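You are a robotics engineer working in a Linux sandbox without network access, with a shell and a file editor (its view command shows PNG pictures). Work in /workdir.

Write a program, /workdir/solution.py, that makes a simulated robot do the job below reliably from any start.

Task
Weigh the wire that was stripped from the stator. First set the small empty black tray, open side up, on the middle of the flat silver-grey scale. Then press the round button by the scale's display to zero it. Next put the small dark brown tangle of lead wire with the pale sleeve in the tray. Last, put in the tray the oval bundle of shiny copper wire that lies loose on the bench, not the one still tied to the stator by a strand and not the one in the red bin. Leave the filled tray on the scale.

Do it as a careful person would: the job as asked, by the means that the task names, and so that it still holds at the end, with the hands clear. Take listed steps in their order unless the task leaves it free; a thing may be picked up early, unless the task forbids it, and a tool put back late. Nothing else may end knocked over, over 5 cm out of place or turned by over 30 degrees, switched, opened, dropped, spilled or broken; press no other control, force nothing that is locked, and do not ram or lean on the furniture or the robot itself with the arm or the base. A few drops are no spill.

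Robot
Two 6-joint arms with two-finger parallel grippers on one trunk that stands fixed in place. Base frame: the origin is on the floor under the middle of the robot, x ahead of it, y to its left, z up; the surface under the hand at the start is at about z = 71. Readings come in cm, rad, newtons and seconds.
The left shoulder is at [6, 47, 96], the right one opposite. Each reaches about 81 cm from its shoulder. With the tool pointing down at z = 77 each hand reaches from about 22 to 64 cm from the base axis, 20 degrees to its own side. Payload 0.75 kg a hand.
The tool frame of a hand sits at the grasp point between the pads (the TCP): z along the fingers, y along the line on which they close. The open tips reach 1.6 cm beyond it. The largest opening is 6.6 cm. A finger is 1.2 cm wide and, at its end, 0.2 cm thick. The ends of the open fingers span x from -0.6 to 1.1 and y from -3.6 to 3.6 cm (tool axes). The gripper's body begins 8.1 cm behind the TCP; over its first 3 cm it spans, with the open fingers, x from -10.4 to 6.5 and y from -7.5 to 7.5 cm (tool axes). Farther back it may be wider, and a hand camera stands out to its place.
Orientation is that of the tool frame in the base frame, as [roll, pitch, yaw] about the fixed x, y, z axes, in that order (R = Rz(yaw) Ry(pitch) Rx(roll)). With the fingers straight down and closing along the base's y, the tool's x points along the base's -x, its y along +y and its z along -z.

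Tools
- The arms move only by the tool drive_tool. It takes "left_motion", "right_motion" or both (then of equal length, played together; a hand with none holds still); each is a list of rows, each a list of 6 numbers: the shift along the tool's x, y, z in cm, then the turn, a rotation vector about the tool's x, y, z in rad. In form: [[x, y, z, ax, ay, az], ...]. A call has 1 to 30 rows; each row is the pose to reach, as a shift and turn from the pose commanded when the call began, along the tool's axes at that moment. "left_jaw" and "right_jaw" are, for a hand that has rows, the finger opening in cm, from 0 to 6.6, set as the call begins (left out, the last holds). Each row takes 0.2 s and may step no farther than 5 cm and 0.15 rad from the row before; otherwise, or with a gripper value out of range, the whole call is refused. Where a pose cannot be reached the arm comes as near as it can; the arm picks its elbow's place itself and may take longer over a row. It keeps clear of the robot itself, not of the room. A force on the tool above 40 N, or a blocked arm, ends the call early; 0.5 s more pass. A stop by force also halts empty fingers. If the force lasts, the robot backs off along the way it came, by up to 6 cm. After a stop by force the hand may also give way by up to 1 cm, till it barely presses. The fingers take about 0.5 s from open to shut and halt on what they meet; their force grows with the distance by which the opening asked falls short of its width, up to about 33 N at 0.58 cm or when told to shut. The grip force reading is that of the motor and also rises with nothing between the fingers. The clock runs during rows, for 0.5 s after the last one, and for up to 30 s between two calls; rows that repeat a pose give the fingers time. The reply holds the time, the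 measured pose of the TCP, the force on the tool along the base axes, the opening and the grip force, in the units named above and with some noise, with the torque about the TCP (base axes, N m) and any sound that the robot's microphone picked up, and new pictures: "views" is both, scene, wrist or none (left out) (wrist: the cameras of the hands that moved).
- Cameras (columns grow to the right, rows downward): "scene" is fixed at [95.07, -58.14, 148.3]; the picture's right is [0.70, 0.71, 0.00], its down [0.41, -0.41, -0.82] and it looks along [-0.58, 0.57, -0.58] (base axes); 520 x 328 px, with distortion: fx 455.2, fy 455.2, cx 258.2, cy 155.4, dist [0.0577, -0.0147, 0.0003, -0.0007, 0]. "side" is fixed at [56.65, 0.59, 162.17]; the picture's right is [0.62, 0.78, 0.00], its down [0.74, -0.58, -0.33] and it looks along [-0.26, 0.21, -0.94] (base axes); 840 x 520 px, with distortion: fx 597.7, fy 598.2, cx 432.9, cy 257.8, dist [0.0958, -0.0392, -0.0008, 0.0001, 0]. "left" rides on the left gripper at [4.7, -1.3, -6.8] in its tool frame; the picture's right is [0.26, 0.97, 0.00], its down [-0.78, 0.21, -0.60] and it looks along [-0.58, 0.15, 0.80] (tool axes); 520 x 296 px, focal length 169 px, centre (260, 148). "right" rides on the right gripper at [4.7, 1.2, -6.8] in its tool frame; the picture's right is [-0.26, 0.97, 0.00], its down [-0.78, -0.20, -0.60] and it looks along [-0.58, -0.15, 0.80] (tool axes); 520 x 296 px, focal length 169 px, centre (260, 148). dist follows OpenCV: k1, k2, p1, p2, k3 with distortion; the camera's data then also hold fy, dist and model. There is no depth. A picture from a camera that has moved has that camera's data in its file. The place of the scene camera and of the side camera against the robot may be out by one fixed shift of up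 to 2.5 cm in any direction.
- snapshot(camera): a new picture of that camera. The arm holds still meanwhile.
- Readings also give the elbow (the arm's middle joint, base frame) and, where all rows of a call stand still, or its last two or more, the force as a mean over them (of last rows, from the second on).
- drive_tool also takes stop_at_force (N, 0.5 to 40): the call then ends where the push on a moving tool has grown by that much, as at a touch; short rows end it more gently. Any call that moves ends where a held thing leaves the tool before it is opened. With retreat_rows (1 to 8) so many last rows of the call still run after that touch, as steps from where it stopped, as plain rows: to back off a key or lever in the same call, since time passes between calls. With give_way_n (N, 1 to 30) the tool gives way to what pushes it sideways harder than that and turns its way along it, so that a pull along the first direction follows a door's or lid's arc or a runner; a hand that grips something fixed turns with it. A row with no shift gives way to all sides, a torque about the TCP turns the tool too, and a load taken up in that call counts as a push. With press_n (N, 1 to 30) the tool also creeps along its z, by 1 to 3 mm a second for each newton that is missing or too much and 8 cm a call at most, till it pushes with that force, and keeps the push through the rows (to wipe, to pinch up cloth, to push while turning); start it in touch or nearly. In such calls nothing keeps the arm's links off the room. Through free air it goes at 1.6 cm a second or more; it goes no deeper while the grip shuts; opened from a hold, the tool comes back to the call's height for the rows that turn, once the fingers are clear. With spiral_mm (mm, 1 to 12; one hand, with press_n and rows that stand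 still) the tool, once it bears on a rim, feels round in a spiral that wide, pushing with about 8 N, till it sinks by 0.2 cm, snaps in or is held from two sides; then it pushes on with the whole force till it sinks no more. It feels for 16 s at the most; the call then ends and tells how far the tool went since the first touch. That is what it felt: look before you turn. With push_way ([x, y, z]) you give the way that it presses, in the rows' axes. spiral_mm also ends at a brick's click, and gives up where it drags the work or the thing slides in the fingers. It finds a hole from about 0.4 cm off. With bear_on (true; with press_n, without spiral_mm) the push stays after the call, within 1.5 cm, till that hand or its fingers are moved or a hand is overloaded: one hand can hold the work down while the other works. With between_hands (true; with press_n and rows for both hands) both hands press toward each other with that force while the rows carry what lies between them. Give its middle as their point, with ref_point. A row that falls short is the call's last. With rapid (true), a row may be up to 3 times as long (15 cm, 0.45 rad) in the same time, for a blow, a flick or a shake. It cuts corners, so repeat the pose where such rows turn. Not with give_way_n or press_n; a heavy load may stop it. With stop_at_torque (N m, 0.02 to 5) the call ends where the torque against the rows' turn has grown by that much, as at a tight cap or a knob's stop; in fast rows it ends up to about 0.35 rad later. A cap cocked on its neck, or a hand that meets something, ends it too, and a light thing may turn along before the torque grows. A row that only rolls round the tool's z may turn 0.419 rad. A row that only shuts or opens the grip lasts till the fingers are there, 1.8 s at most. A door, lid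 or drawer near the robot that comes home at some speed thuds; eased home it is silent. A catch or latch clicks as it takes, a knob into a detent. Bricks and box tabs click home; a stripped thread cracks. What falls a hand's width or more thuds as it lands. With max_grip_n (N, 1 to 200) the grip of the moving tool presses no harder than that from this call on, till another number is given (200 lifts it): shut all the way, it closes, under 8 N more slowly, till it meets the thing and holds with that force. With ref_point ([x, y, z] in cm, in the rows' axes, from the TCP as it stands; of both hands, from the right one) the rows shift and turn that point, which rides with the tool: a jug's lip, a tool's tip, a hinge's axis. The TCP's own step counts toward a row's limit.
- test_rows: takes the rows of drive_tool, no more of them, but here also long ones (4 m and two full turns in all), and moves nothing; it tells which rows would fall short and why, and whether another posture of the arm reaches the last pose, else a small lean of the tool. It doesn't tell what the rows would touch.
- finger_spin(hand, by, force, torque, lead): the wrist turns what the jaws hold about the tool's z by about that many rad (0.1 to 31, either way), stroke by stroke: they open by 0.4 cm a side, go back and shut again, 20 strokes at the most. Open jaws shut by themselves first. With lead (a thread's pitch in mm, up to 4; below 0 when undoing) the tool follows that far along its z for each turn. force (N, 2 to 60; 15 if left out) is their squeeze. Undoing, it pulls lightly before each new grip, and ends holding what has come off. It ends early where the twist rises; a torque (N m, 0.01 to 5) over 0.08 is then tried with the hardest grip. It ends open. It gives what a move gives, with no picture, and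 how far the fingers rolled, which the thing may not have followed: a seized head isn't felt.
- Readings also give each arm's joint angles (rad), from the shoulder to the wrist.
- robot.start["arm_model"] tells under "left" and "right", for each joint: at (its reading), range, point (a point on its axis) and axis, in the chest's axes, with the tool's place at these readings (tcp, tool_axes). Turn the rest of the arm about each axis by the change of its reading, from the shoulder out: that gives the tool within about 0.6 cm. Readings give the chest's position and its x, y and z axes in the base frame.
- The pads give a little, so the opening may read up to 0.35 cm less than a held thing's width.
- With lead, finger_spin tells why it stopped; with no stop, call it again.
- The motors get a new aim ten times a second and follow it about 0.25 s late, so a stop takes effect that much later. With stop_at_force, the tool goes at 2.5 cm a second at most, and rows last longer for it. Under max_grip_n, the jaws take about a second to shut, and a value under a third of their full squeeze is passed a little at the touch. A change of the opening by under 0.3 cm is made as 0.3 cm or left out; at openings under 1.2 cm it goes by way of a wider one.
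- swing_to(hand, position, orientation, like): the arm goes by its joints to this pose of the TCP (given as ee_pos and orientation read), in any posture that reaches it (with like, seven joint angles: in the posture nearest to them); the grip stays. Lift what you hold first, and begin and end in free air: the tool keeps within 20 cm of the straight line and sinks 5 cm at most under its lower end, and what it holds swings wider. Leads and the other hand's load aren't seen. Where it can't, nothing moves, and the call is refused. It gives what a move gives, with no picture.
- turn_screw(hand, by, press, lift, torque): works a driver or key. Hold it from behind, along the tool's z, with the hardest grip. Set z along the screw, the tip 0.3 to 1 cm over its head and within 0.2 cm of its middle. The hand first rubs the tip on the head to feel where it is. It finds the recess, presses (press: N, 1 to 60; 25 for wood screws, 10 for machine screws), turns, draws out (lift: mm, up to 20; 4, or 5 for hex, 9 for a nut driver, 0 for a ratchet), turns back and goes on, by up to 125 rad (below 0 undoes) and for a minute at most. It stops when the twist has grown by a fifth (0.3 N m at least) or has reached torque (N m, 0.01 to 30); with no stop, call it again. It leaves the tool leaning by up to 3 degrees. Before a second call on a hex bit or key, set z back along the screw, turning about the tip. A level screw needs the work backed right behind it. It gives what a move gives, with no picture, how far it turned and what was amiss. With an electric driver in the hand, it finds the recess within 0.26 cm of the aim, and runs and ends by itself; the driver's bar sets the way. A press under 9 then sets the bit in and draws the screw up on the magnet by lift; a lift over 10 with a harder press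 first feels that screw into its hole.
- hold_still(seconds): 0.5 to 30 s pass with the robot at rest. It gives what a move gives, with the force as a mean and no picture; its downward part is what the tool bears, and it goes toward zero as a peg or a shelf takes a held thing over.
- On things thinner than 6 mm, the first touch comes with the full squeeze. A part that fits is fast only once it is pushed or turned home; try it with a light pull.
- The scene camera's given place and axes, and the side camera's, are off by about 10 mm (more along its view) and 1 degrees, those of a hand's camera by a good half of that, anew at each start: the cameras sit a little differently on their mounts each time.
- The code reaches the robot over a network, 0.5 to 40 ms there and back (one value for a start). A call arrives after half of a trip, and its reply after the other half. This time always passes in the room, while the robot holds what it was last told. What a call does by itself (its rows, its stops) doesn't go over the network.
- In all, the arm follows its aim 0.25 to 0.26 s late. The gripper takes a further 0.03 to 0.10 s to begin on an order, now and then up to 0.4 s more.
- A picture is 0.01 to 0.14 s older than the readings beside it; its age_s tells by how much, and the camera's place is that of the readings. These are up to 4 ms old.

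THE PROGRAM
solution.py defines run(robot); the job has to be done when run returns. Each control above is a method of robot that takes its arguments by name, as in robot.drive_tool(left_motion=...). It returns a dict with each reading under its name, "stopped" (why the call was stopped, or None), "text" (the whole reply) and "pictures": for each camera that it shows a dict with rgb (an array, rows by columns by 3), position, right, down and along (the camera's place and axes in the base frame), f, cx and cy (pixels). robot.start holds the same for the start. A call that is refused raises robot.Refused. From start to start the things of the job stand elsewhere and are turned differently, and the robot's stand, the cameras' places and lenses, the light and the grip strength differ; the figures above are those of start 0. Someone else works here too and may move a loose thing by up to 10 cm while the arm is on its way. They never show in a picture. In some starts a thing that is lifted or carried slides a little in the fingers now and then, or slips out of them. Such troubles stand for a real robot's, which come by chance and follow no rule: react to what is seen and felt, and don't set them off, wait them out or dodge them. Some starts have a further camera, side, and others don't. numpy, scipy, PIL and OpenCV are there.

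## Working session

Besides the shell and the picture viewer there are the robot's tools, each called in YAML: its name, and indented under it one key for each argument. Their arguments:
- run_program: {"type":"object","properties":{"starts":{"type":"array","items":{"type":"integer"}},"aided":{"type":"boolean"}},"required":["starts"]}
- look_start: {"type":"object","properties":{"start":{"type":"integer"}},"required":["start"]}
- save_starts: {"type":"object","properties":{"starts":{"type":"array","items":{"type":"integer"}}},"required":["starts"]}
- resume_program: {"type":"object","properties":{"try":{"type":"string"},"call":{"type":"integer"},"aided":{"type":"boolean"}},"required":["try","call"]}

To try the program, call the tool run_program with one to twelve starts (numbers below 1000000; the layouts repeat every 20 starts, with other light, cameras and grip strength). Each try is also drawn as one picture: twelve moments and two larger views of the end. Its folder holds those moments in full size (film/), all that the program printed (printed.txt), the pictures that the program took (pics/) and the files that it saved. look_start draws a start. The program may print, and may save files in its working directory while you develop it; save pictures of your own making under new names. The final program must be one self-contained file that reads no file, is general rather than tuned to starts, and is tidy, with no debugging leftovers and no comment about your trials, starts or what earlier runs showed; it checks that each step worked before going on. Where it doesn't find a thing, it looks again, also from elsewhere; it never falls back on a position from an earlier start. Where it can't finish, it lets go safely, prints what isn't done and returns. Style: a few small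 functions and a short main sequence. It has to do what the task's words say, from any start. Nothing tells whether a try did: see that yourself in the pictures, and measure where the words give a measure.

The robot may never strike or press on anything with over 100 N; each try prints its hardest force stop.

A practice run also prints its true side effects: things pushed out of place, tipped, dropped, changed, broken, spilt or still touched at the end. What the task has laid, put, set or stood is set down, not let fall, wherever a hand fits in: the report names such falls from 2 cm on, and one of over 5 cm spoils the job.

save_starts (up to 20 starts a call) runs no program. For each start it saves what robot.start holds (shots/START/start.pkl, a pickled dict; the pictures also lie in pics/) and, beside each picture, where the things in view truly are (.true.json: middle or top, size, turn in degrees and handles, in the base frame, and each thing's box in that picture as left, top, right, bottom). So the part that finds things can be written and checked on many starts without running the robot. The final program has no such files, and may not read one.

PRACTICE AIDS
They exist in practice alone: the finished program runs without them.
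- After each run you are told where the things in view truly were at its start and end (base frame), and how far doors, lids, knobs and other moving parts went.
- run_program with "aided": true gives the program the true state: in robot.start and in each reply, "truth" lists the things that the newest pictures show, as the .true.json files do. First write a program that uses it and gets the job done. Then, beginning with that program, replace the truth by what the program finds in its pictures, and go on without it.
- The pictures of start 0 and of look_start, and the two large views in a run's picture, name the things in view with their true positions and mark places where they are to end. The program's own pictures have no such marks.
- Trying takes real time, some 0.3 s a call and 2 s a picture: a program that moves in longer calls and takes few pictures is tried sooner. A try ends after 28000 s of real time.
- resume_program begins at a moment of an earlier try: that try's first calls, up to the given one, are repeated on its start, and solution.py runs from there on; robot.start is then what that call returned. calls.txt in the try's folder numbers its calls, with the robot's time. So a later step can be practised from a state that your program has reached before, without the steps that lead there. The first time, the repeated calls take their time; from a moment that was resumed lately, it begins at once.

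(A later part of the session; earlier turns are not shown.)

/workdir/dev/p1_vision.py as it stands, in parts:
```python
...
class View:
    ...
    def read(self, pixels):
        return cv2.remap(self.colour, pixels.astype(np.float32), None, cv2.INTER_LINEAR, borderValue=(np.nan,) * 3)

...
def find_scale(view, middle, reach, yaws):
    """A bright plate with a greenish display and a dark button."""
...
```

View /workdir/dev/v.png

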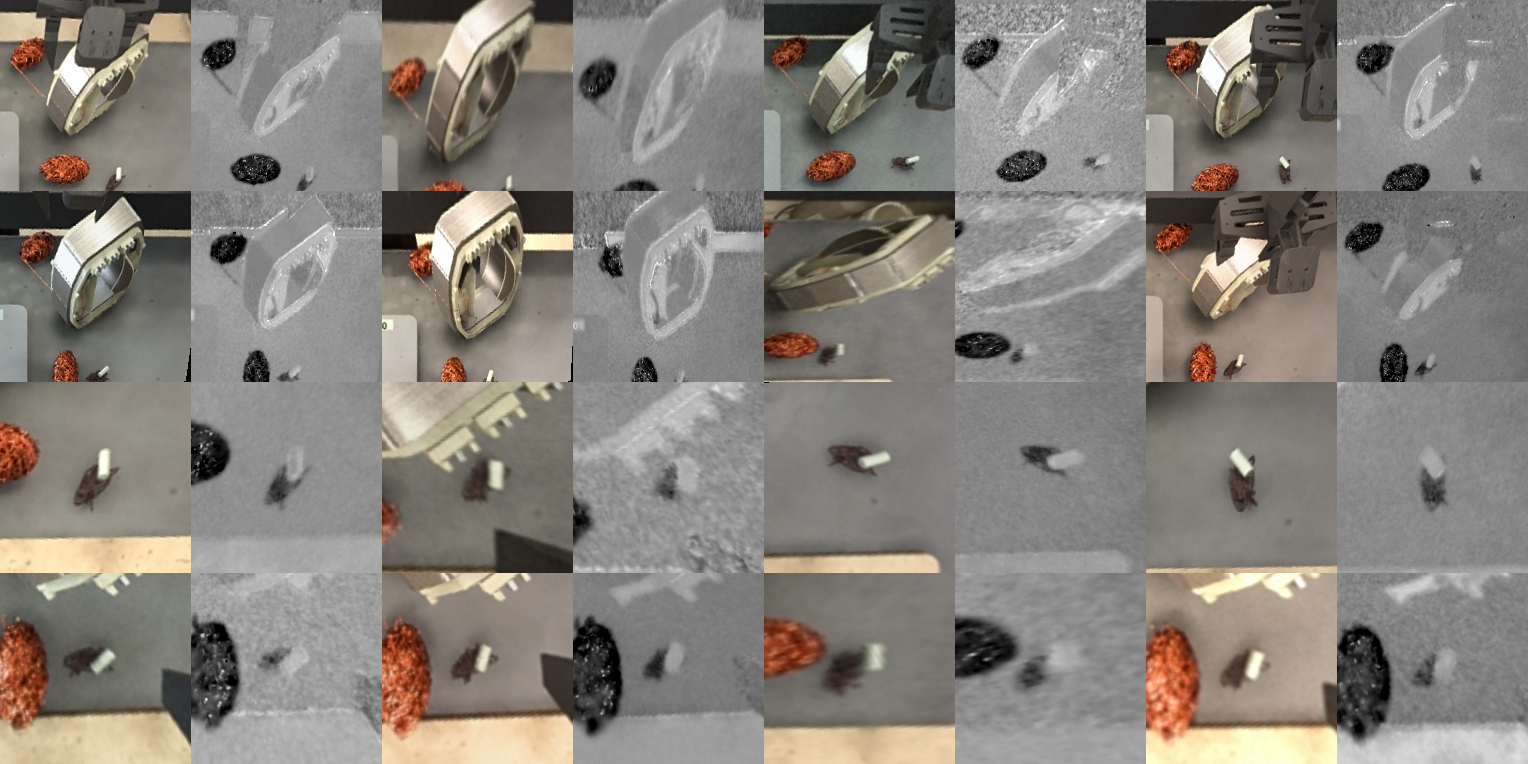

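```bash
cd /workdir; ls; ls dev runs; cat dev/p1_vision.py
```

```text
dev
pics
runs
shots
solution.py
start0
dev:
a1.py
a2.py
a3.py
a4.py
a5.py
a6.py
a7.py
a8.py
base.py
e1.py
e2.py
e3.py
geo.py
kin.py
logm.py
m0.png
m1.png
m2.png
m3.png
mont.py
p1_vision.py
p2_motion.py
summ.py
t1.py
t2.py
t3.py
t4.py
t_common.py
v.png
v1.png

runs:
002_start1
003_start1
003_start2
003_start25
004_start22
004_start43
004_start67
004_start90
"""Weigh the stripped wire: tray onto the scale, zero it, then the lead tangle and the copper bundle into the tray.

Lengths are cm and angles rad. A pose is (x, y, z, yaw), with z at the thing's foot. All places are kept in one
frame that is fixed to the scale; every camera and both hands are calibrated against the scale's outline.
"""
import copy
import itertools

import cv2
import numpy as np
from scipy import ndimage
from scipy.optimize import least_squares
from scipy.spatial import ConvexHull
from scipy.spatial.transform import Rotation

BENCH = 71.0
DECK = BENCH + 1.8
UP = np.array([0.0, 0.0, 1.0])
PAN = np.array([1.8, 0.0, 0.0])  # middle of the weighing area; the scale's x points away from its display
DISPLAY = np.array([-8.6, 0.0, 0.0])
BUTTON = np.array([-8.6, -5.5, 0.25])
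TRAY = np.array([7.5, 6.5, 3.0])  # half length, half width, height
WALL = 0.38

# Mixes of log red, green and blue.
GREY = np.array([1, 1, 1], np.float32) / 3
CREAM = np.array([-1, 2, -1], np.float32)
RED = np.array([1, -1, 0], np.float32)
WARM = np.array([1, 0, -1], np.float32)


# ---------------------------------------------------------------- geometry

def turn(vector):
    return cv2.Rodrigues(np.array(vector, float))[0]


def turn_between(start, end):
    return Rotation.from_matrix(end @ start.T).as_rotvec()


def placed(points, pose):
    """Carry points from a thing's own frame to where the thing stands."""
    return np.asarray(points) @ turn(UP * pose[3]).T + pose[:3]


def apart(a, b):
    return np.hypot(a[0] - b[0], a[1] - b[1])


def outline(half_x, half_y, radius, step, middle=(0, 0, 0)):
    """Points and outward normals round a level rectangle with rounded corners."""
    x, y = half_x - radius, half_y - radius
    spots = [(s * x, t, s, 0) for s in (1, -1) for t in np.arange(step / 2 - y, y, step)]
    spots += [(t, s * y, 0, s) for s in (1, -1) for t in np.arange(step / 2 - x, x, step)]
    for angle in (np.arange(12) + 0.5) * np.pi / 6 if radius else ():
        c, s = np.cos(angle), np.sin(angle)
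        spots.append((np.sign(c) * x, np.sign(s) * y, c, s))
    core, normals = (np.pad(part, ((0, 0), (0, 1))) for part in np.hsplit(np.array(spots), 2))
    return core + radius * normals + middle, normals


# ---------------------------------------------------------------- pictures

class View:
    """A picture in log colours, with its camera. Hidden pixels are NaN."""

    def __init__(self, picture):
        self.eye = np.array(picture["position"], float)
        self.axes = np.array([picture[key] for key in ("right", "down", "along")], float)
        self.focal = np.array([picture["f"], picture.get("fy", picture["f"])])
        self.centre = np.array([picture["cx"], picture["cy"]])
        self.dist = picture.get("dist", np.zeros(5))
        self.colour = np.log(picture["rgb"].astype(np.float32) + 10)

    def moved(self, rotation, old, new):
        """The same picture, its camera turned about the point `old`, which is then shifted to `new`."""
        view = copy.copy(self)
        view.eye, view.axes = rotation @ (self.eye - old) + new, self.axes @ rotation.T
        return view

    def pixels(self, points):
        local = (points - self.eye) @ self.axes.T
        flat = local[..., :2] / np.maximum(local[..., 2:], 0.1)
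        square = np.minimum((flat ** 2).sum(-1, keepdims=True), 2)
        return flat * (1 + self.dist[0] * square + self.dist[1] * square ** 2) * self.focal + self.centre

    def read(self, pixels):
        return cv2.remap(self.colour, pixels.astype(np.float32), None, cv2.INTER_LINEAR, borderValue=(np.nan,) * 3)

    def hide(self, points):
        corners = cv2.convexHull(self.pixels(points).astype(np.int32))
        cv2.fillConvexPoly(self.colour, corners, (np.nan,) * 3)

    def plan(self, middle, z, reach, cell):
        """The level plane at height z as seen from straight above, and the place of each of its cells."""
        steps = np.arange(-round(reach / cell), round(reach / cell) + 1) * cell
        grid = np.stack(np.broadcast_arrays(middle[0] + steps[:, None], middle[1] + steps, z), -1)
        return self.read(self.pixels(grid)), grid


def search(views, tests, middle, reach, yaws, cell=0.4):
    """The pose that best passes the tests, and its score from -1 to 1.

    A test is (points, others, mix): in that mix of colours, each point is to be higher than its partner.
    """
    size, margin = 2 * round(reach / cell) + 1, round(15 / cell)
    layers = [[[view.plan(middle, middle[2] + side[0, 2], reach + margin * cell, cell)[0] @ mix for side in sides]
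               for view in views] for *sides, mix in tests]
    best = (None, -1)
    for yaw in yaws:
        total = np.zeros((size, size), np.float32)
        for (*sides, _), plans in zip(tests, layers):
            high, low = (np.rint((side @ turn(UP * yaw).T)[:, :2] / cell).astype(int) + margin for side in sides)
            for (i, j), (k, m), (first, second) in [(*pair, plan) for pair in zip(high, low) for plan in plans]:
                step = first[i:i + size, j:j + size] - second[k:k + size, m:m + size]
                total += np.clip(cv2.patchNaNs(step, 0), -1, 1)
        total /= len(views) * sum(len(test[0]) for test in tests)
        if total.max() > best[1]:
            shift = (np.array(np.unravel_index(total.argmax(), total.shape)) - size // 2) * cell
            best = (np.array([*(middle[:2] + shift), middle[2], yaw]), total.max())
    return best


def snap(view, edges, pivot, spread, reaches=(6, 4, 2, 2)):
    """Shift and turn the camera about the pivot till a model's edges lie on those of the picture.

    edges is (points, tangents, sides): side 1 is darker to the right of the tangent, -1 to its left, 0 either.
    Returns the shift and turn, and the share of the edges that fit.
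    """
    points, tangents, sides = edges
    change, spread = np.zeros(6), np.array(spread)

    def seen(change, points=points):
        return view.moved(turn(change[3:]), pivot, pivot + change[:3]).pixels(points)

    for reach in reaches:
        start = seen(change)
        across = (seen(change, points + 0.01 * tangents) - start) @ [[0, 1], [-1, 0]]
        across /= np.linalg.norm(across, axis=1, keepdims=True) + 1e-9
        steps = np.arange(-reach - 1, reach + 1.1, 0.25)
        profile = view.read(start[:, None] + steps[:, None] * across[:, None]) @ GREY
        drop, steps = np.nan_to_num(profile[:, :-8] - profile[:, 8:]), steps[4:-4]
        drop = np.where(sides[:, None], drop * sides[:, None], abs(drop))
        peak = np.argmax(drop * (1 - 0.4 * (steps / reach) ** 2), axis=1)
        visible = np.isfinite(profile).all(axis=1)
        weight = np.clip(drop[np.arange(len(peak)), peak] / 0.1, 0, 1) * visible * (abs(steps[peak]) < reach)

        def misses(change):
            return ((seen(change) - start) * across).sum(axis=1) - steps[peak]

        change = least_squares(lambda c: np.r_[weight * misses(c) / (0.15 * reach + 0.2), c / spread],
                               change, loss="cauchy", x_scale=spread).x
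    return change, np.sum((abs(misses(change)) < 1) & (weight > 0.3)) / max(visible.sum(), 0.3 * len(points))


# ---------------------------------------------------------------- finding things

def scale_edges(scale):
    parts = outline(11, 8.5, 2, 0.7), outline(1.2, 3.1, 0, 0.4, DISPLAY), outline(0.9, 0.9, 0.9, 1, BUTTON - 0.1 * UP)
    points, normals = (np.vstack(part) for part in zip(*parts))
    sides = np.concatenate([np.where(parts[0][0][:, 0] > 9, 0, 1), np.ones(len(parts[1][0])), -np.ones(12)])
    return placed(points, scale), np.cross(UP, normals) @ turn(UP * scale[3]).T, sides


def find_scale(view, middle, reach, yaws):
    """A bright plate with a greenish display and a dark button."""
    rim, out = outline(11, 8.5, 2, 1.5)
    rim, out = rim[rim[:, 0] < 9], out[rim[:, 0] < 9]
    panel, beside = outline(1.2, 3.1, 0, 1.2, DISPLAY)
    knob, around = outline(0.9, 0.9, 0.9, 1, BUTTON)
    tests = [(rim - 0.8 * out, rim + 0.8 * out, GREY * 8), (panel - 0.5 * beside, panel + 0.7 * beside, CREAM * 15),
             (knob + 0.7 * around, knob - 0.4 * around, GREY * 5)]
    scale, score = search([view], tests, np.array([*middle[:2], DECK]), reach, np.radians(yaws))
    change, share = snap(view, scale_edges(scale), scale[:3], [1, 1, 1.5, 0.03, 0.03, 0.1], (8, 6, 4, 2, 2))
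    return scale - [change[0], change[1], 0, change[5]] if score > 0.5 and share > 0.7 else None


def tray_edges(tray, eye):
    """The top edge of each wall's dark face: the inner or the outer one, whichever is turned to the camera."""
    points, normals = outline(TRAY[0], TRAY[1], 1.2, 0.5, UP * TRAY[2])
    points, normals = placed(points, tray), normals @ turn(UP * tray[3]).T
    outer = ((eye - points) * normals).sum(axis=1) > 0
    return points - WALL * normals * ~outer[:, None], np.cross(UP, normals), np.where(outer, 1, -1)


def find_tray(view, middle, reach):
    """Four walls that are darker than both the floor within and the ground without."""
    wall, out = outline(TRAY[0] - 0.35, TRAY[1] - 0.35, 1, 1.5, UP * 1.5)
    tests = [(wall + 2.4 * out, wall, GREY * 2), (wall - 2.4 * out, wall, GREY * 2)]
    tray, score = search([view], tests, middle, reach, np.radians(np.arange(0, 180, 4)))
    change, share = snap(view, tray_edges(tray, view.eye), tray[:3] + UP * TRAY[2], [1, 1, 0.6, 0.03, 0.03, 0.1])
    return tray - [change[0], change[1], 0, change[5]] if score > 0.45 and share > 0.8 else None


def find_stator(views, middle, reach):
    """Cream winding frames run along both sides of the steel core's top and of its sloping shoulders."""
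    tests = []
    for spots, z in (np.arange(-4.5, 5, 1.5), 16.1), ((-6.2, 6.2), 15.0), ((-7.8, 7.8), 13.4):
        frame = np.array([(x, y, z) for x in spots for y in (-3.3, 3.3)])
        tests += [(frame * [0.96, 1, 0.97], frame * [1, share, 1], CREAM * 8) for share in (0.1, 0.5)]
        tests += [(frame * [0.96, 1, 0.97], frame * [1, 2.2, 0.97], CREAM * 8)]
    stator, score = search(views, tests, np.array([*middle[:2], BENCH]), reach, np.radians(np.arange(0, 180, 5)))
    return stator if score > 0.3 else None


def shaped(mask, operation, across):
    """A morphological operation with a disc that is so many cells across."""
    disc = cv2.getStructuringElement(cv2.MORPH_ELLIPSE, (int(across) | 1,) * 2)
    return cv2.morphologyEx(mask.astype(np.float32), operation, disc)


def oval(points, eye, half_height):
    """Pose, length and width of the lying oval thing whose outline covers these points of its middle plane."""
    middle = points.mean(axis=0)
    slant = (middle - eye)[:2] / (middle - eye)[2] * half_height
    squares, axes = np.linalg.eigh(4 * np.cov(points[:, :2].T) - np.outer(slant, slant))
    width, length = 2 * np.sqrt(np.maximum(squares, 0))
    return np.array([*(middle - UP * half_height), np.arctan2(axes[1, 1], axes[0, 1])]), length, width


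def balanced_plan(view, middle, z, reach, cell):
    """A plan with the bench's colour taken out, its grid, and where it is hidden."""
    plan, grid = view.plan(middle, z, reach, cell)
    hidden = np.isnan(plan[..., 0])
    return np.nan_to_num(plan - (0 if hidden.all() else np.median(plan[~hidden], axis=0))), grid, hidden


def copper(plan, cell):
    mask = (plan @ RED > 0.3) & (plan @ WARM > 0.6)
    return shaped(shaped(mask, cv2.MORPH_CLOSE, 0.9 / cell), cv2.MORPH_OPEN, 2 / cell) > 0


def find_bundle(view, middle, reach, cell=0.15):
    """The loose bundle is a copper oval of 10 by 5 cm; the ball that hangs on the stator is a third smaller."""
    plan, grid, hidden = balanced_plan(view, middle, middle[2] + 2.3, reach + 6, cell)
    labels, count = ndimage.label(copper(plan, cell))
    cut = set(labels[ndimage.binary_dilation(hidden, border_value=1)])
    ovals = [oval(grid[labels == k], view.eye, 2.3) for k in range(1, count + 1) if k not in cut]
    return next((pose for pose, length, width in ovals if 9 < length < 12.5 and 43 < length * width < 75), None)


def find_tangle(view, middle, reach, cell=0.15):
    """The tangle is a small dark maroon patch together with the pale sleeve that it touches."""
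    plan, grid, hidden = balanced_plan(view, middle, middle[2] + 1.0, reach + 4, cell)
    plan = cv2.GaussianBlur(plan, (0, 0), 0.12 / cell)
    grey, cream = plan @ GREY, cv2.GaussianBlur(plan @ CREAM, (0, 0), 0.25 / cell)
    dark, pale = shaped(grey, cv2.MORPH_BLACKHAT, 4 / cell), shaped(grey, cv2.MORPH_TOPHAT, 2 / cell)
    maroon = np.minimum(cv2.resize(ndimage.median_filter(cream[::5, ::5], 11), cream.shape), 0.03) - cream
    free = shaped(copper(plan, cell) | hidden, cv2.MORPH_DILATE, 1.3 / cell) == 0
    likeness = cv2.GaussianBlur(np.clip(np.minimum(maroon / 0.2, dark / 0.6), -1, 1) * free, (0, 0), 0.6 / cell)
    seed = np.unravel_index(likeness.argmax(), likeness.shape)
    near = (np.linalg.norm(grid - grid[seed], axis=2) < 4) & free
    wire = near & (dark > 0.5 * np.max(dark * near)) & (maroon > -0.05)
    sleeve = shaped(near & (pale > 0.3 * np.max(dark * near)) & (maroon < 0), cv2.MORPH_OPEN, 0.6 / cell) > 0
    labels, _ = ndimage.label(shaped(wire | sleeve, cv2.MORPH_CLOSE, 0.9 / cell))
    if not labels[seed]:
        return None
    pose, length, width = oval(grid[labels == labels[seed]], view.eye, 1.0)
    return pose if likeness[seed] > 0.3 and 3.2 < length < 7 and 1.5 < width < 4 else None
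```

```bash
cd /workdir; cat dev/p2_motion.py; cat dev/t_common.py; cat dev/t4.py; cat dev/base.py
```

```text
# ---------------------------------------------------------------- the arms

OPEN = 6.6
TIP = np.array([0.42, 0.0, 1.52])  # middle of the fingers' ends, in the tool frame
JOINTS = [0, 1, 3, 4, 5, 6]
FRICTION = np.radians([0.1, 0.95, 0.35, 0.15, 0.15, 0.1])  # how far each joint trails its aim


class Failed(Exception):
    """A step didn't work."""


def pointing(yaw, pitch=0.0, roll=0.0):
    """Tool axes: fingers down and camera toward yaw, rolled about that line, then pitched forward."""
    return turn(UP * yaw) @ np.diag([-1.0, 1.0, -1.0]) @ turn([roll, 0, 0]) @ turn([0, -pitch, 0])


def finger_edges():
    """The outline of the open fingers' ends as the hand's camera sees it, in the tool frame."""
    corners = np.array([[1.44, 4.41, -1], [0.9, 3.4, 1.52], [0.9, 3.27, 1.52], [-0.05, 3.27, 1.52], [-1.76, 3.7, -3.5]])
    pieces = [(a + share * (b - a), b - a, side) for side in (1, -1)
              for a, b in corners[[[0, 1], [2, 3], [3, 4]]] * [1, side, 1] for share in np.linspace(0.15, 0.85, 12)]
    points, tangents, sides = (np.array(part) for part in zip(*pieces))
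    return points, tangents, -sides


def finger_shapes(gap):
    """Points round each finger, in the tool frame."""
    sections = [(-0.05, 0.9, 0.15, 1.52), (-0.9, 1.45, 1.2, -1), (-1.8, 2.0, 3.3, -3.5), (-2.6, 2.4, 4.3, -6)]
    shape = np.array([(x, gap / 2 + y, z) for *xs, thick, z in sections for x in xs for y in (0, thick)])
    return shape, shape * [1, -1, 1]


def lattice(*axes):
    return np.array(list(itertools.product(*axes)), float)


BODY = np.vstack([lattice((-3.5, 0, 3.5), np.linspace(-7.5, 7.5, 7), (-8, -11, -14)),  # slide of the fingers
                  lattice((-7, -10.4), (-3.3, 0, 3.3), (-8, -11, -14)),  # plate
                  lattice([6.5], (-3, 0, 3), (-6, -9, -12)),  # camera
                  lattice((-3.5, 3.5), (-3.5, 3.5), (-17, -20, -23))])  # wrist


class Hand:
    """One arm. Its poses are (position, rotation) pairs in the scale's frame."""

    def __init__(self, robot, side):
        self.robot, self.side, self.reply = robot, side, robot.start
        model, chest = robot.start["arm_model"][side], np.array(robot.start["chest position"])
        self.zero, self.limits, points, self.axes = (np.array(model[key])[JOINTS]
                                                     for key in ("at", "range", "point", "axis"))
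        self.points, self.tcp, self.tool = points + chest, model["tcp"] + chest, np.transpose(model["tool_axes"])
        self.shoulder = self.points[1]
        self.shift, self.twist = np.zeros(3), np.eye(3)  # from the pose that is read to the true one
        self.mount = np.zeros(6)  # from the camera's given place on the hand to the true one
        self.lag = np.zeros(6)

    def reading(self, name):
        return np.array(self.reply[f"{self.side}_{name}"])

    def read_pose(self):
        return self.reading("ee_pos"), Rotation.from_euler("xyz", self.reading("orientation")).as_matrix()

    def pose(self):
        position, rotation = self.read_pose()
        return position + self.shift, self.twist @ rotation

    def forward(self, joints):
        """Position, rotation and Jacobian of the tool at these joint angles, as they would be read."""
        rotation, offset, axes, points = np.eye(3), np.zeros(3), [], []
        for axis, point, angle in zip(self.axes, self.points, joints - self.zero):
            axes.append(rotation @ axis)
            points.append(rotation @ point + offset)
            rotation = rotation @ turn(axis * angle)
            offset = points[-1] - rotation @ point
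        position = rotation @ self.tcp + offset
        return position, rotation @ self.tool, np.hstack([np.cross(axes, position - points), axes]).T

    def solve(self, pose, joints=None):
        """Joint angles for a pose, and whether they reach it well inside their limits."""
        position, rotation = pose[0] - self.shift, self.twist.T @ pose[1]
        if joints is None:
            joints = np.array([0, 0, 1.6, 0, 1.5, 0.0])
            joints[0] = self.axes[0, 2] * np.arctan2(*(position - self.shoulder)[1::-1])
            joints[5] = -turn_between(self.forward(joints)[1], rotation)[2] * -np.sign(self.axes[5, 2])
        for _ in range(25):
            here, axes, jacobian = self.forward(joints)
            error = np.r_[(position - here) / 30, turn_between(axes, rotation)]
            if abs(error).max() < 1e-4:
                return joints, bool(np.all(abs(joints - self.limits.mean(1)) < np.ptp(self.limits, axis=1) / 2 - 0.3))
            jacobian[:3] /= 30
            step = np.linalg.solve(jacobian.T @ jacobian + 1e-4 * np.eye(6), jacobian.T @ error)
            joints = np.clip(joints + step / max(1, abs(step).max() / 0.4), *self.limits.T)
        return joints, False

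    def line(self, goal, pace):
        """Poses from here to the goal in a straight line, easing in and out; long turns go the wrist's own way round."""
        start, joints = self.pose(), self.reading("joint angles")[JOINTS]
        whole = turn_between(start[1], goal[1])
        roll = (self.solve(goal)[0] - joints) @ self.forward(joints)[2][5] * [1]
        yaw = whole[2] + 2 * np.pi * np.round((roll[0] - whole[2]) / (2 * np.pi))
        tilt = turn_between(turn(UP * yaw) @ start[1], goal[1])
        count = int(1.6 * max(np.linalg.norm(goal[0] - start[0]) / pace, (abs(yaw) + np.linalg.norm(tilt)) / 0.11)) + 1
        return [(start[0] + t * (goal[0] - start[0]), turn(t * tilt) @ turn(UP * yaw * t) @ start[1])
                for t in 0.5 - 0.5 * np.cos(np.pi * np.arange(1, count + 1) / count)]

    def drive(self, rows, **options):
        self.reply = self.robot.drive_tool(**{f"{self.side}_motion": np.array(rows).tolist()}, **options)
        if self.reply["stopped"]:
            raise Failed(f"the {self.side} hand was stopped: {self.reply['stopped']}")

    def follow(self, poses):
        """Drive through the poses, aiming each joint ahead by what its friction holds it back."""
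        joints = self.reading("joint angles")[JOINTS]
        origin, axes, _ = self.forward(joints + self.lag)
        rows = [np.zeros(6)]
        for pose in poses:
            before, joints = joints, self.solve(pose, joints)[0]
            self.lag = np.where(abs(joints - before) > 6e-4, FRICTION * np.sign(joints - before), self.lag)
            position, rotation, _ = self.forward(joints + self.lag)
            step = np.r_[(position - origin) @ axes, turn_between(axes, rotation) @ axes] - rows[-1]
            rows.append(rows[-1] + step / max(1, np.linalg.norm(step[:3]) / 4.9, np.linalg.norm(step[3:]) / 0.148))
        self.drive(rows[1:] + rows[-1:])

    def move(self, goal, pace=3.5, within=0.8):
        """Go straight to a pose, and correct a miss. Returns the distance that is left."""
        for _ in range(3):
            poses = self.line(goal, pace)
            for first in range(0, len(poses), 29):
                self.follow(poses[first:first + 29])
            miss = np.linalg.norm(goal[0] - self.pose()[0])
            if miss < within:
                break
        return miss

    def grip(self, gap):
        self.drive(np.zeros((5, 6)), **{f"{self.side}_jaw": float(min(gap, OPEN))})
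        return self.reading("finger_gap")

    def view(self):
        """A picture in the tool frame."""
        position, rotation = self.read_pose()
        view = View(self.robot.snapshot(camera=self.side)["pictures"][self.side])
        view = view.moved(rotation.T, position, np.zeros(3))
        return view.moved(turn(self.mount[3:]), view.eye, view.eye + self.mount[:3])

    def look(self):
        """A picture in the scale's frame, without the fingers."""
        view = self.view()
        for finger in finger_shapes(self.reading("finger_gap")):
            view.hide(np.vstack([finger + shift for shift in 0.25 * np.vstack([np.eye(3), -np.eye(3)])]))
        position, rotation = self.pose()
        return view.moved(rotation, np.zeros(3), position)

    def calibrate_camera(self):
        """Find how the camera sits on the hand from where it sees the open fingers."""
        view = self.view()
        fits = [snap(view, finger_edges(), view.eye, [0.6] * 3 + [0.008] * 3, (first, 12, 6, 3, 2)) for first in (12, 20, 30)]
        change, share = max(fits, key=lambda fit: fit[1])
        if share > 0.85:
            self.mount += change
        return share > 0.85

    def calibrate(self, view, scale, spread):
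        """Correct the hand's pose so that the scale in its view lies where it should."""
        change, share = snap(view, scale_edges(scale), self.pose()[0], spread, (8, 6, 4, 2, 2))
        if share > 0.8:
            self.shift, self.twist = self.shift + change[:3], turn(change[3:]) @ self.twist
        return share > 0.8
import sys,pickle,json,glob,time; sys.path.insert(0,'dev')
from p1_vision import *
np.set_printoptions(precision=2,suppress=True,linewidth=200)
STARTS=list(range(20))+list(range(100,120))+list(range(5020,5040))
def load(i):
    s=pickle.load(open(f'shots/{i}/start.pkl','rb')); T={}
    for j in (i,i%20,i%20+100,i%20+5020):
      for f in glob.glob(f'shots/{j}/pics/*.true.json'):
        for t in json.load(open(f))['things']: T.setdefault(t['name'],t)
    def pose(n,z,dy=0): return np.array([*T[n]['centre'][:2],z,np.radians(T[n]['yaw']+dy)])
    return s,dict(scale=pose('scrap scale',DECK,90),tray=pose('small tray',71),tangle=pose('lead wire tangle',71),bundle=pose('finished copper bundle',71),stator=pose('nearly stripped stator',71))
def wrap(a,p=np.pi): return (a+p/2)%p-p/2
def registered(s,T,cam):
    v=View(s['pictures'][cam]); c,sh=snap(v,scale_edges(T['scale']),v.eye,[2,2,2,.015,.015,.015],(20,14,10,6,4,2,2))
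    return v.moved(turn(c[3:]),v.eye,v.eye+c[:3]),sh
def registered(s,T,cam):
    v=View(s['pictures'][cam])
    p,sc=find_scale(v,T['scale'],6,T['scale'][3]+np.radians(np.arange(-9,10,3)))
    v=v.moved(turn(UP*(T['scale'][3]-p[3])),p[:3],T['scale'][:3])
    c,sh=snap(v,scale_edges(T['scale']),T['scale'][:3],[1,1,1.5,.015,.015,.05] if cam in('scene','side') else [1,1,1,.06,.06,.05],(8,6,4,2,2))
    return v.moved(turn(c[3:]),T['scale'][:3],T['scale'][:3]+c[:3]),sh
def show(p): return np.clip(np.exp(np.nan_to_num(p))-10,0,255).astype(np.uint8)
def grey(a,k): return np.repeat(np.clip(128+np.nan_to_num(a)*k,0,255).astype(np.uint8)[...,None],3,2)
def sheet(ims,n,name='dev/v.png'):
    ims=list(ims)
    while len(ims)%n: ims.append(ims[0]*0)
    cv2.imwrite(name,np.vstack([np.hstack(ims[i:i+n]) for i in range(0,len(ims),n)])[:,:,::-1])
from t_common import *
exec(open('dev/p2_motion.py').read())
class Rb:
    def __init__(s,st): s.start=st
    def snapshot(s,camera): return s.start
rng=np.random.default_rng(0); ims=[]
n=0
for i in STARTS:
    s,T=load(i)
    for side in('left','right'):
        h=Hand(Rb(s),side); ok=h.calibrate_camera(); n+=ok
        if not ok: print(i,side,'fail')
        if i in (0,2,6): ims.append(show(h.look().colour))
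print(n)
for side in('left','right'):
    h=Hand(Rb(s),side); t0=time.time()
    for yaw in(-120,-60,0,60,120):
        q,ok=h.solve((np.array([40,20 if side=='left' else -20,80.]),pointing(np.radians(yaw),.2,.1))); print(side,yaw,q,ok)
    print(time.time()-t0)
for i in (2,13,16):
    s,T=load(i); v,_=registered(s,T,'scene'); im=show(v.colour).copy(); im=(255*(im/255)**.6).astype(np.uint8)
    h=Hand(Rb(s),'left'); p,R=h.pose(); c=v.pixels(p+[0,0,8]); z=3
    im=cv2.warpAffine(im,np.array([[z,0,260-z*c[0]],[0,z,148-z*c[1]]]),(520,296),flags=cv2.INTER_CUBIC)
    for X,col in((BODY,(255,0,0)),(np.vstack(finger_shapes(6.6)),(0,255,0))):
        for u in (v.pixels(X@R.T+p)-c)*z+[260,148]: cv2.circle(im,tuple(u.astype(int)),2,col,-1)
    ims.append(im)
sheet(ims,3)
import pickle
import numpy as np
from scipy.spatial.transform import Rotation as Rot
DOWN = np.diag([-1.0, 1.0, -1.0])
LOG=[]
def rv(v): return Rot.from_rotvec(v).as_matrix()
def orient(yaw=0, pitch=0, roll=0):
    # pitch>0: fingers lean toward the tool's -x (forward)
    return rv([0,0,np.radians(yaw)]) @ DOWN @ rv([0,-np.radians(pitch),0]) @ rv([np.radians(roll),0,0])
class Arm:
    verbose=True
    def __init__(s, robot, side):
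        s.r, s.side, s.last = robot, side, robot.start
    @property
    def p(s): return np.array(s.last[s.side+'_ee_pos'])
    @property
    def R(s): return Rot.from_euler('xyz', s.last[s.side+'_orientation']).as_matrix()
    def go(s, p, R=None, jaw=None, step=3.0, hold=1, tag='', **kw):
        R = s.R if R is None else R
        d = s.R.T @ (np.array(p,float)-s.p); a = Rot.from_matrix(s.R.T@R).as_rotvec()
        n = int(max(1, np.ceil(np.linalg.norm(d)/step), np.ceil(np.linalg.norm(a)/0.12)))
        n = min(n, 30-hold)
        rows = [list(map(float,np.r_[d,a]*min(1,(i+1)/n))) for i in range(n+hold)]
        kw[s.side+'_motion']=rows
        if jaw is not None: kw[s.side+'_jaw']=jaw
        s.last = s.r.drive_tool(**kw)
        L=s.last
        LOG.append(dict({k:v for k,v in L.items() if k not in('pictures','truth')},tag='move',side=s.side,rows=rows,pictures={}))
        if s.verbose: print(tag,s.side,'t',L['time_s'],'to',np.round(p,2),'err',np.round(s.p-p,2),'aerr',np.round(np.degrees(Rot.from_matrix(s.R@R.T).as_rotvec()),1),'F',L[s.side+'_force'],'gap',L[s.side+'_finger_gap'],L[s.side+'_grasp_force'],'stop',L['stopped'])
        return s.last
    def snap(s, tag='', cam=None):
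        r = s.r.snapshot(camera=cam or s.side)
        r=dict(r); r['tag']=tag; r['read']={k:v for k,v in s.last.items() if k not in('pictures','truth')}
        LOG.append(r); return r
def save():
    pickle.dump(LOG,open('log.pkl','wb'))
def truth(r):
    t=r['truth']
    if isinstance(t,dict): t=t.get('things',t)
    return {x['name']:x for x in t}
```

```bash
cd /workdir; python - <<'EOF'
import re
s=open('dev/t_common.py').read()
s=s.replace("p,sc=find_scale(v,T['scale'],6,T['scale'][3]+np.radians(np.arange(-9,10,3)))","p=find_scale(v,T['scale'],6,np.degrees(T['scale'][3])+np.arange(-9,10,3))\n    if p is None: return None,0")
open('dev/t_common.py','w').write(s)
EOF
python dev/t4.py
```

```text
9 left fail
11 left fail
5033 left fail
117
left -120 [ 0.58  0.57  1.66  0.24  1.01 -1.65] True
left -60 [ 0.59  0.47  1.86  0.28  0.69 -0.65] True
left 0 [ 0.7   0.43  1.93 -0.1   0.57  0.78] True
left 60 [ 0.77  0.51  1.79 -0.3   0.82  2.03] True
left 120 [ 0.74  0.61  1.58 -0.17  1.11  2.93] False
0.00986933708190918
right -120 [0.66 0.65 1.51 0.02 1.2  2.74] True
right -60 [ 0.75  0.6   1.6  -0.19  1.09  1.89] True
right 0 [ 0.77  0.49  1.81 -0.3   0.78  0.96] True
right 60 [ 0.68  0.43  1.93 -0.04  0.56 -0.35] True
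right 120 [ 0.58  0.48  1.84  0.29  0.73 -1.73] True
0.009135723114013672
```

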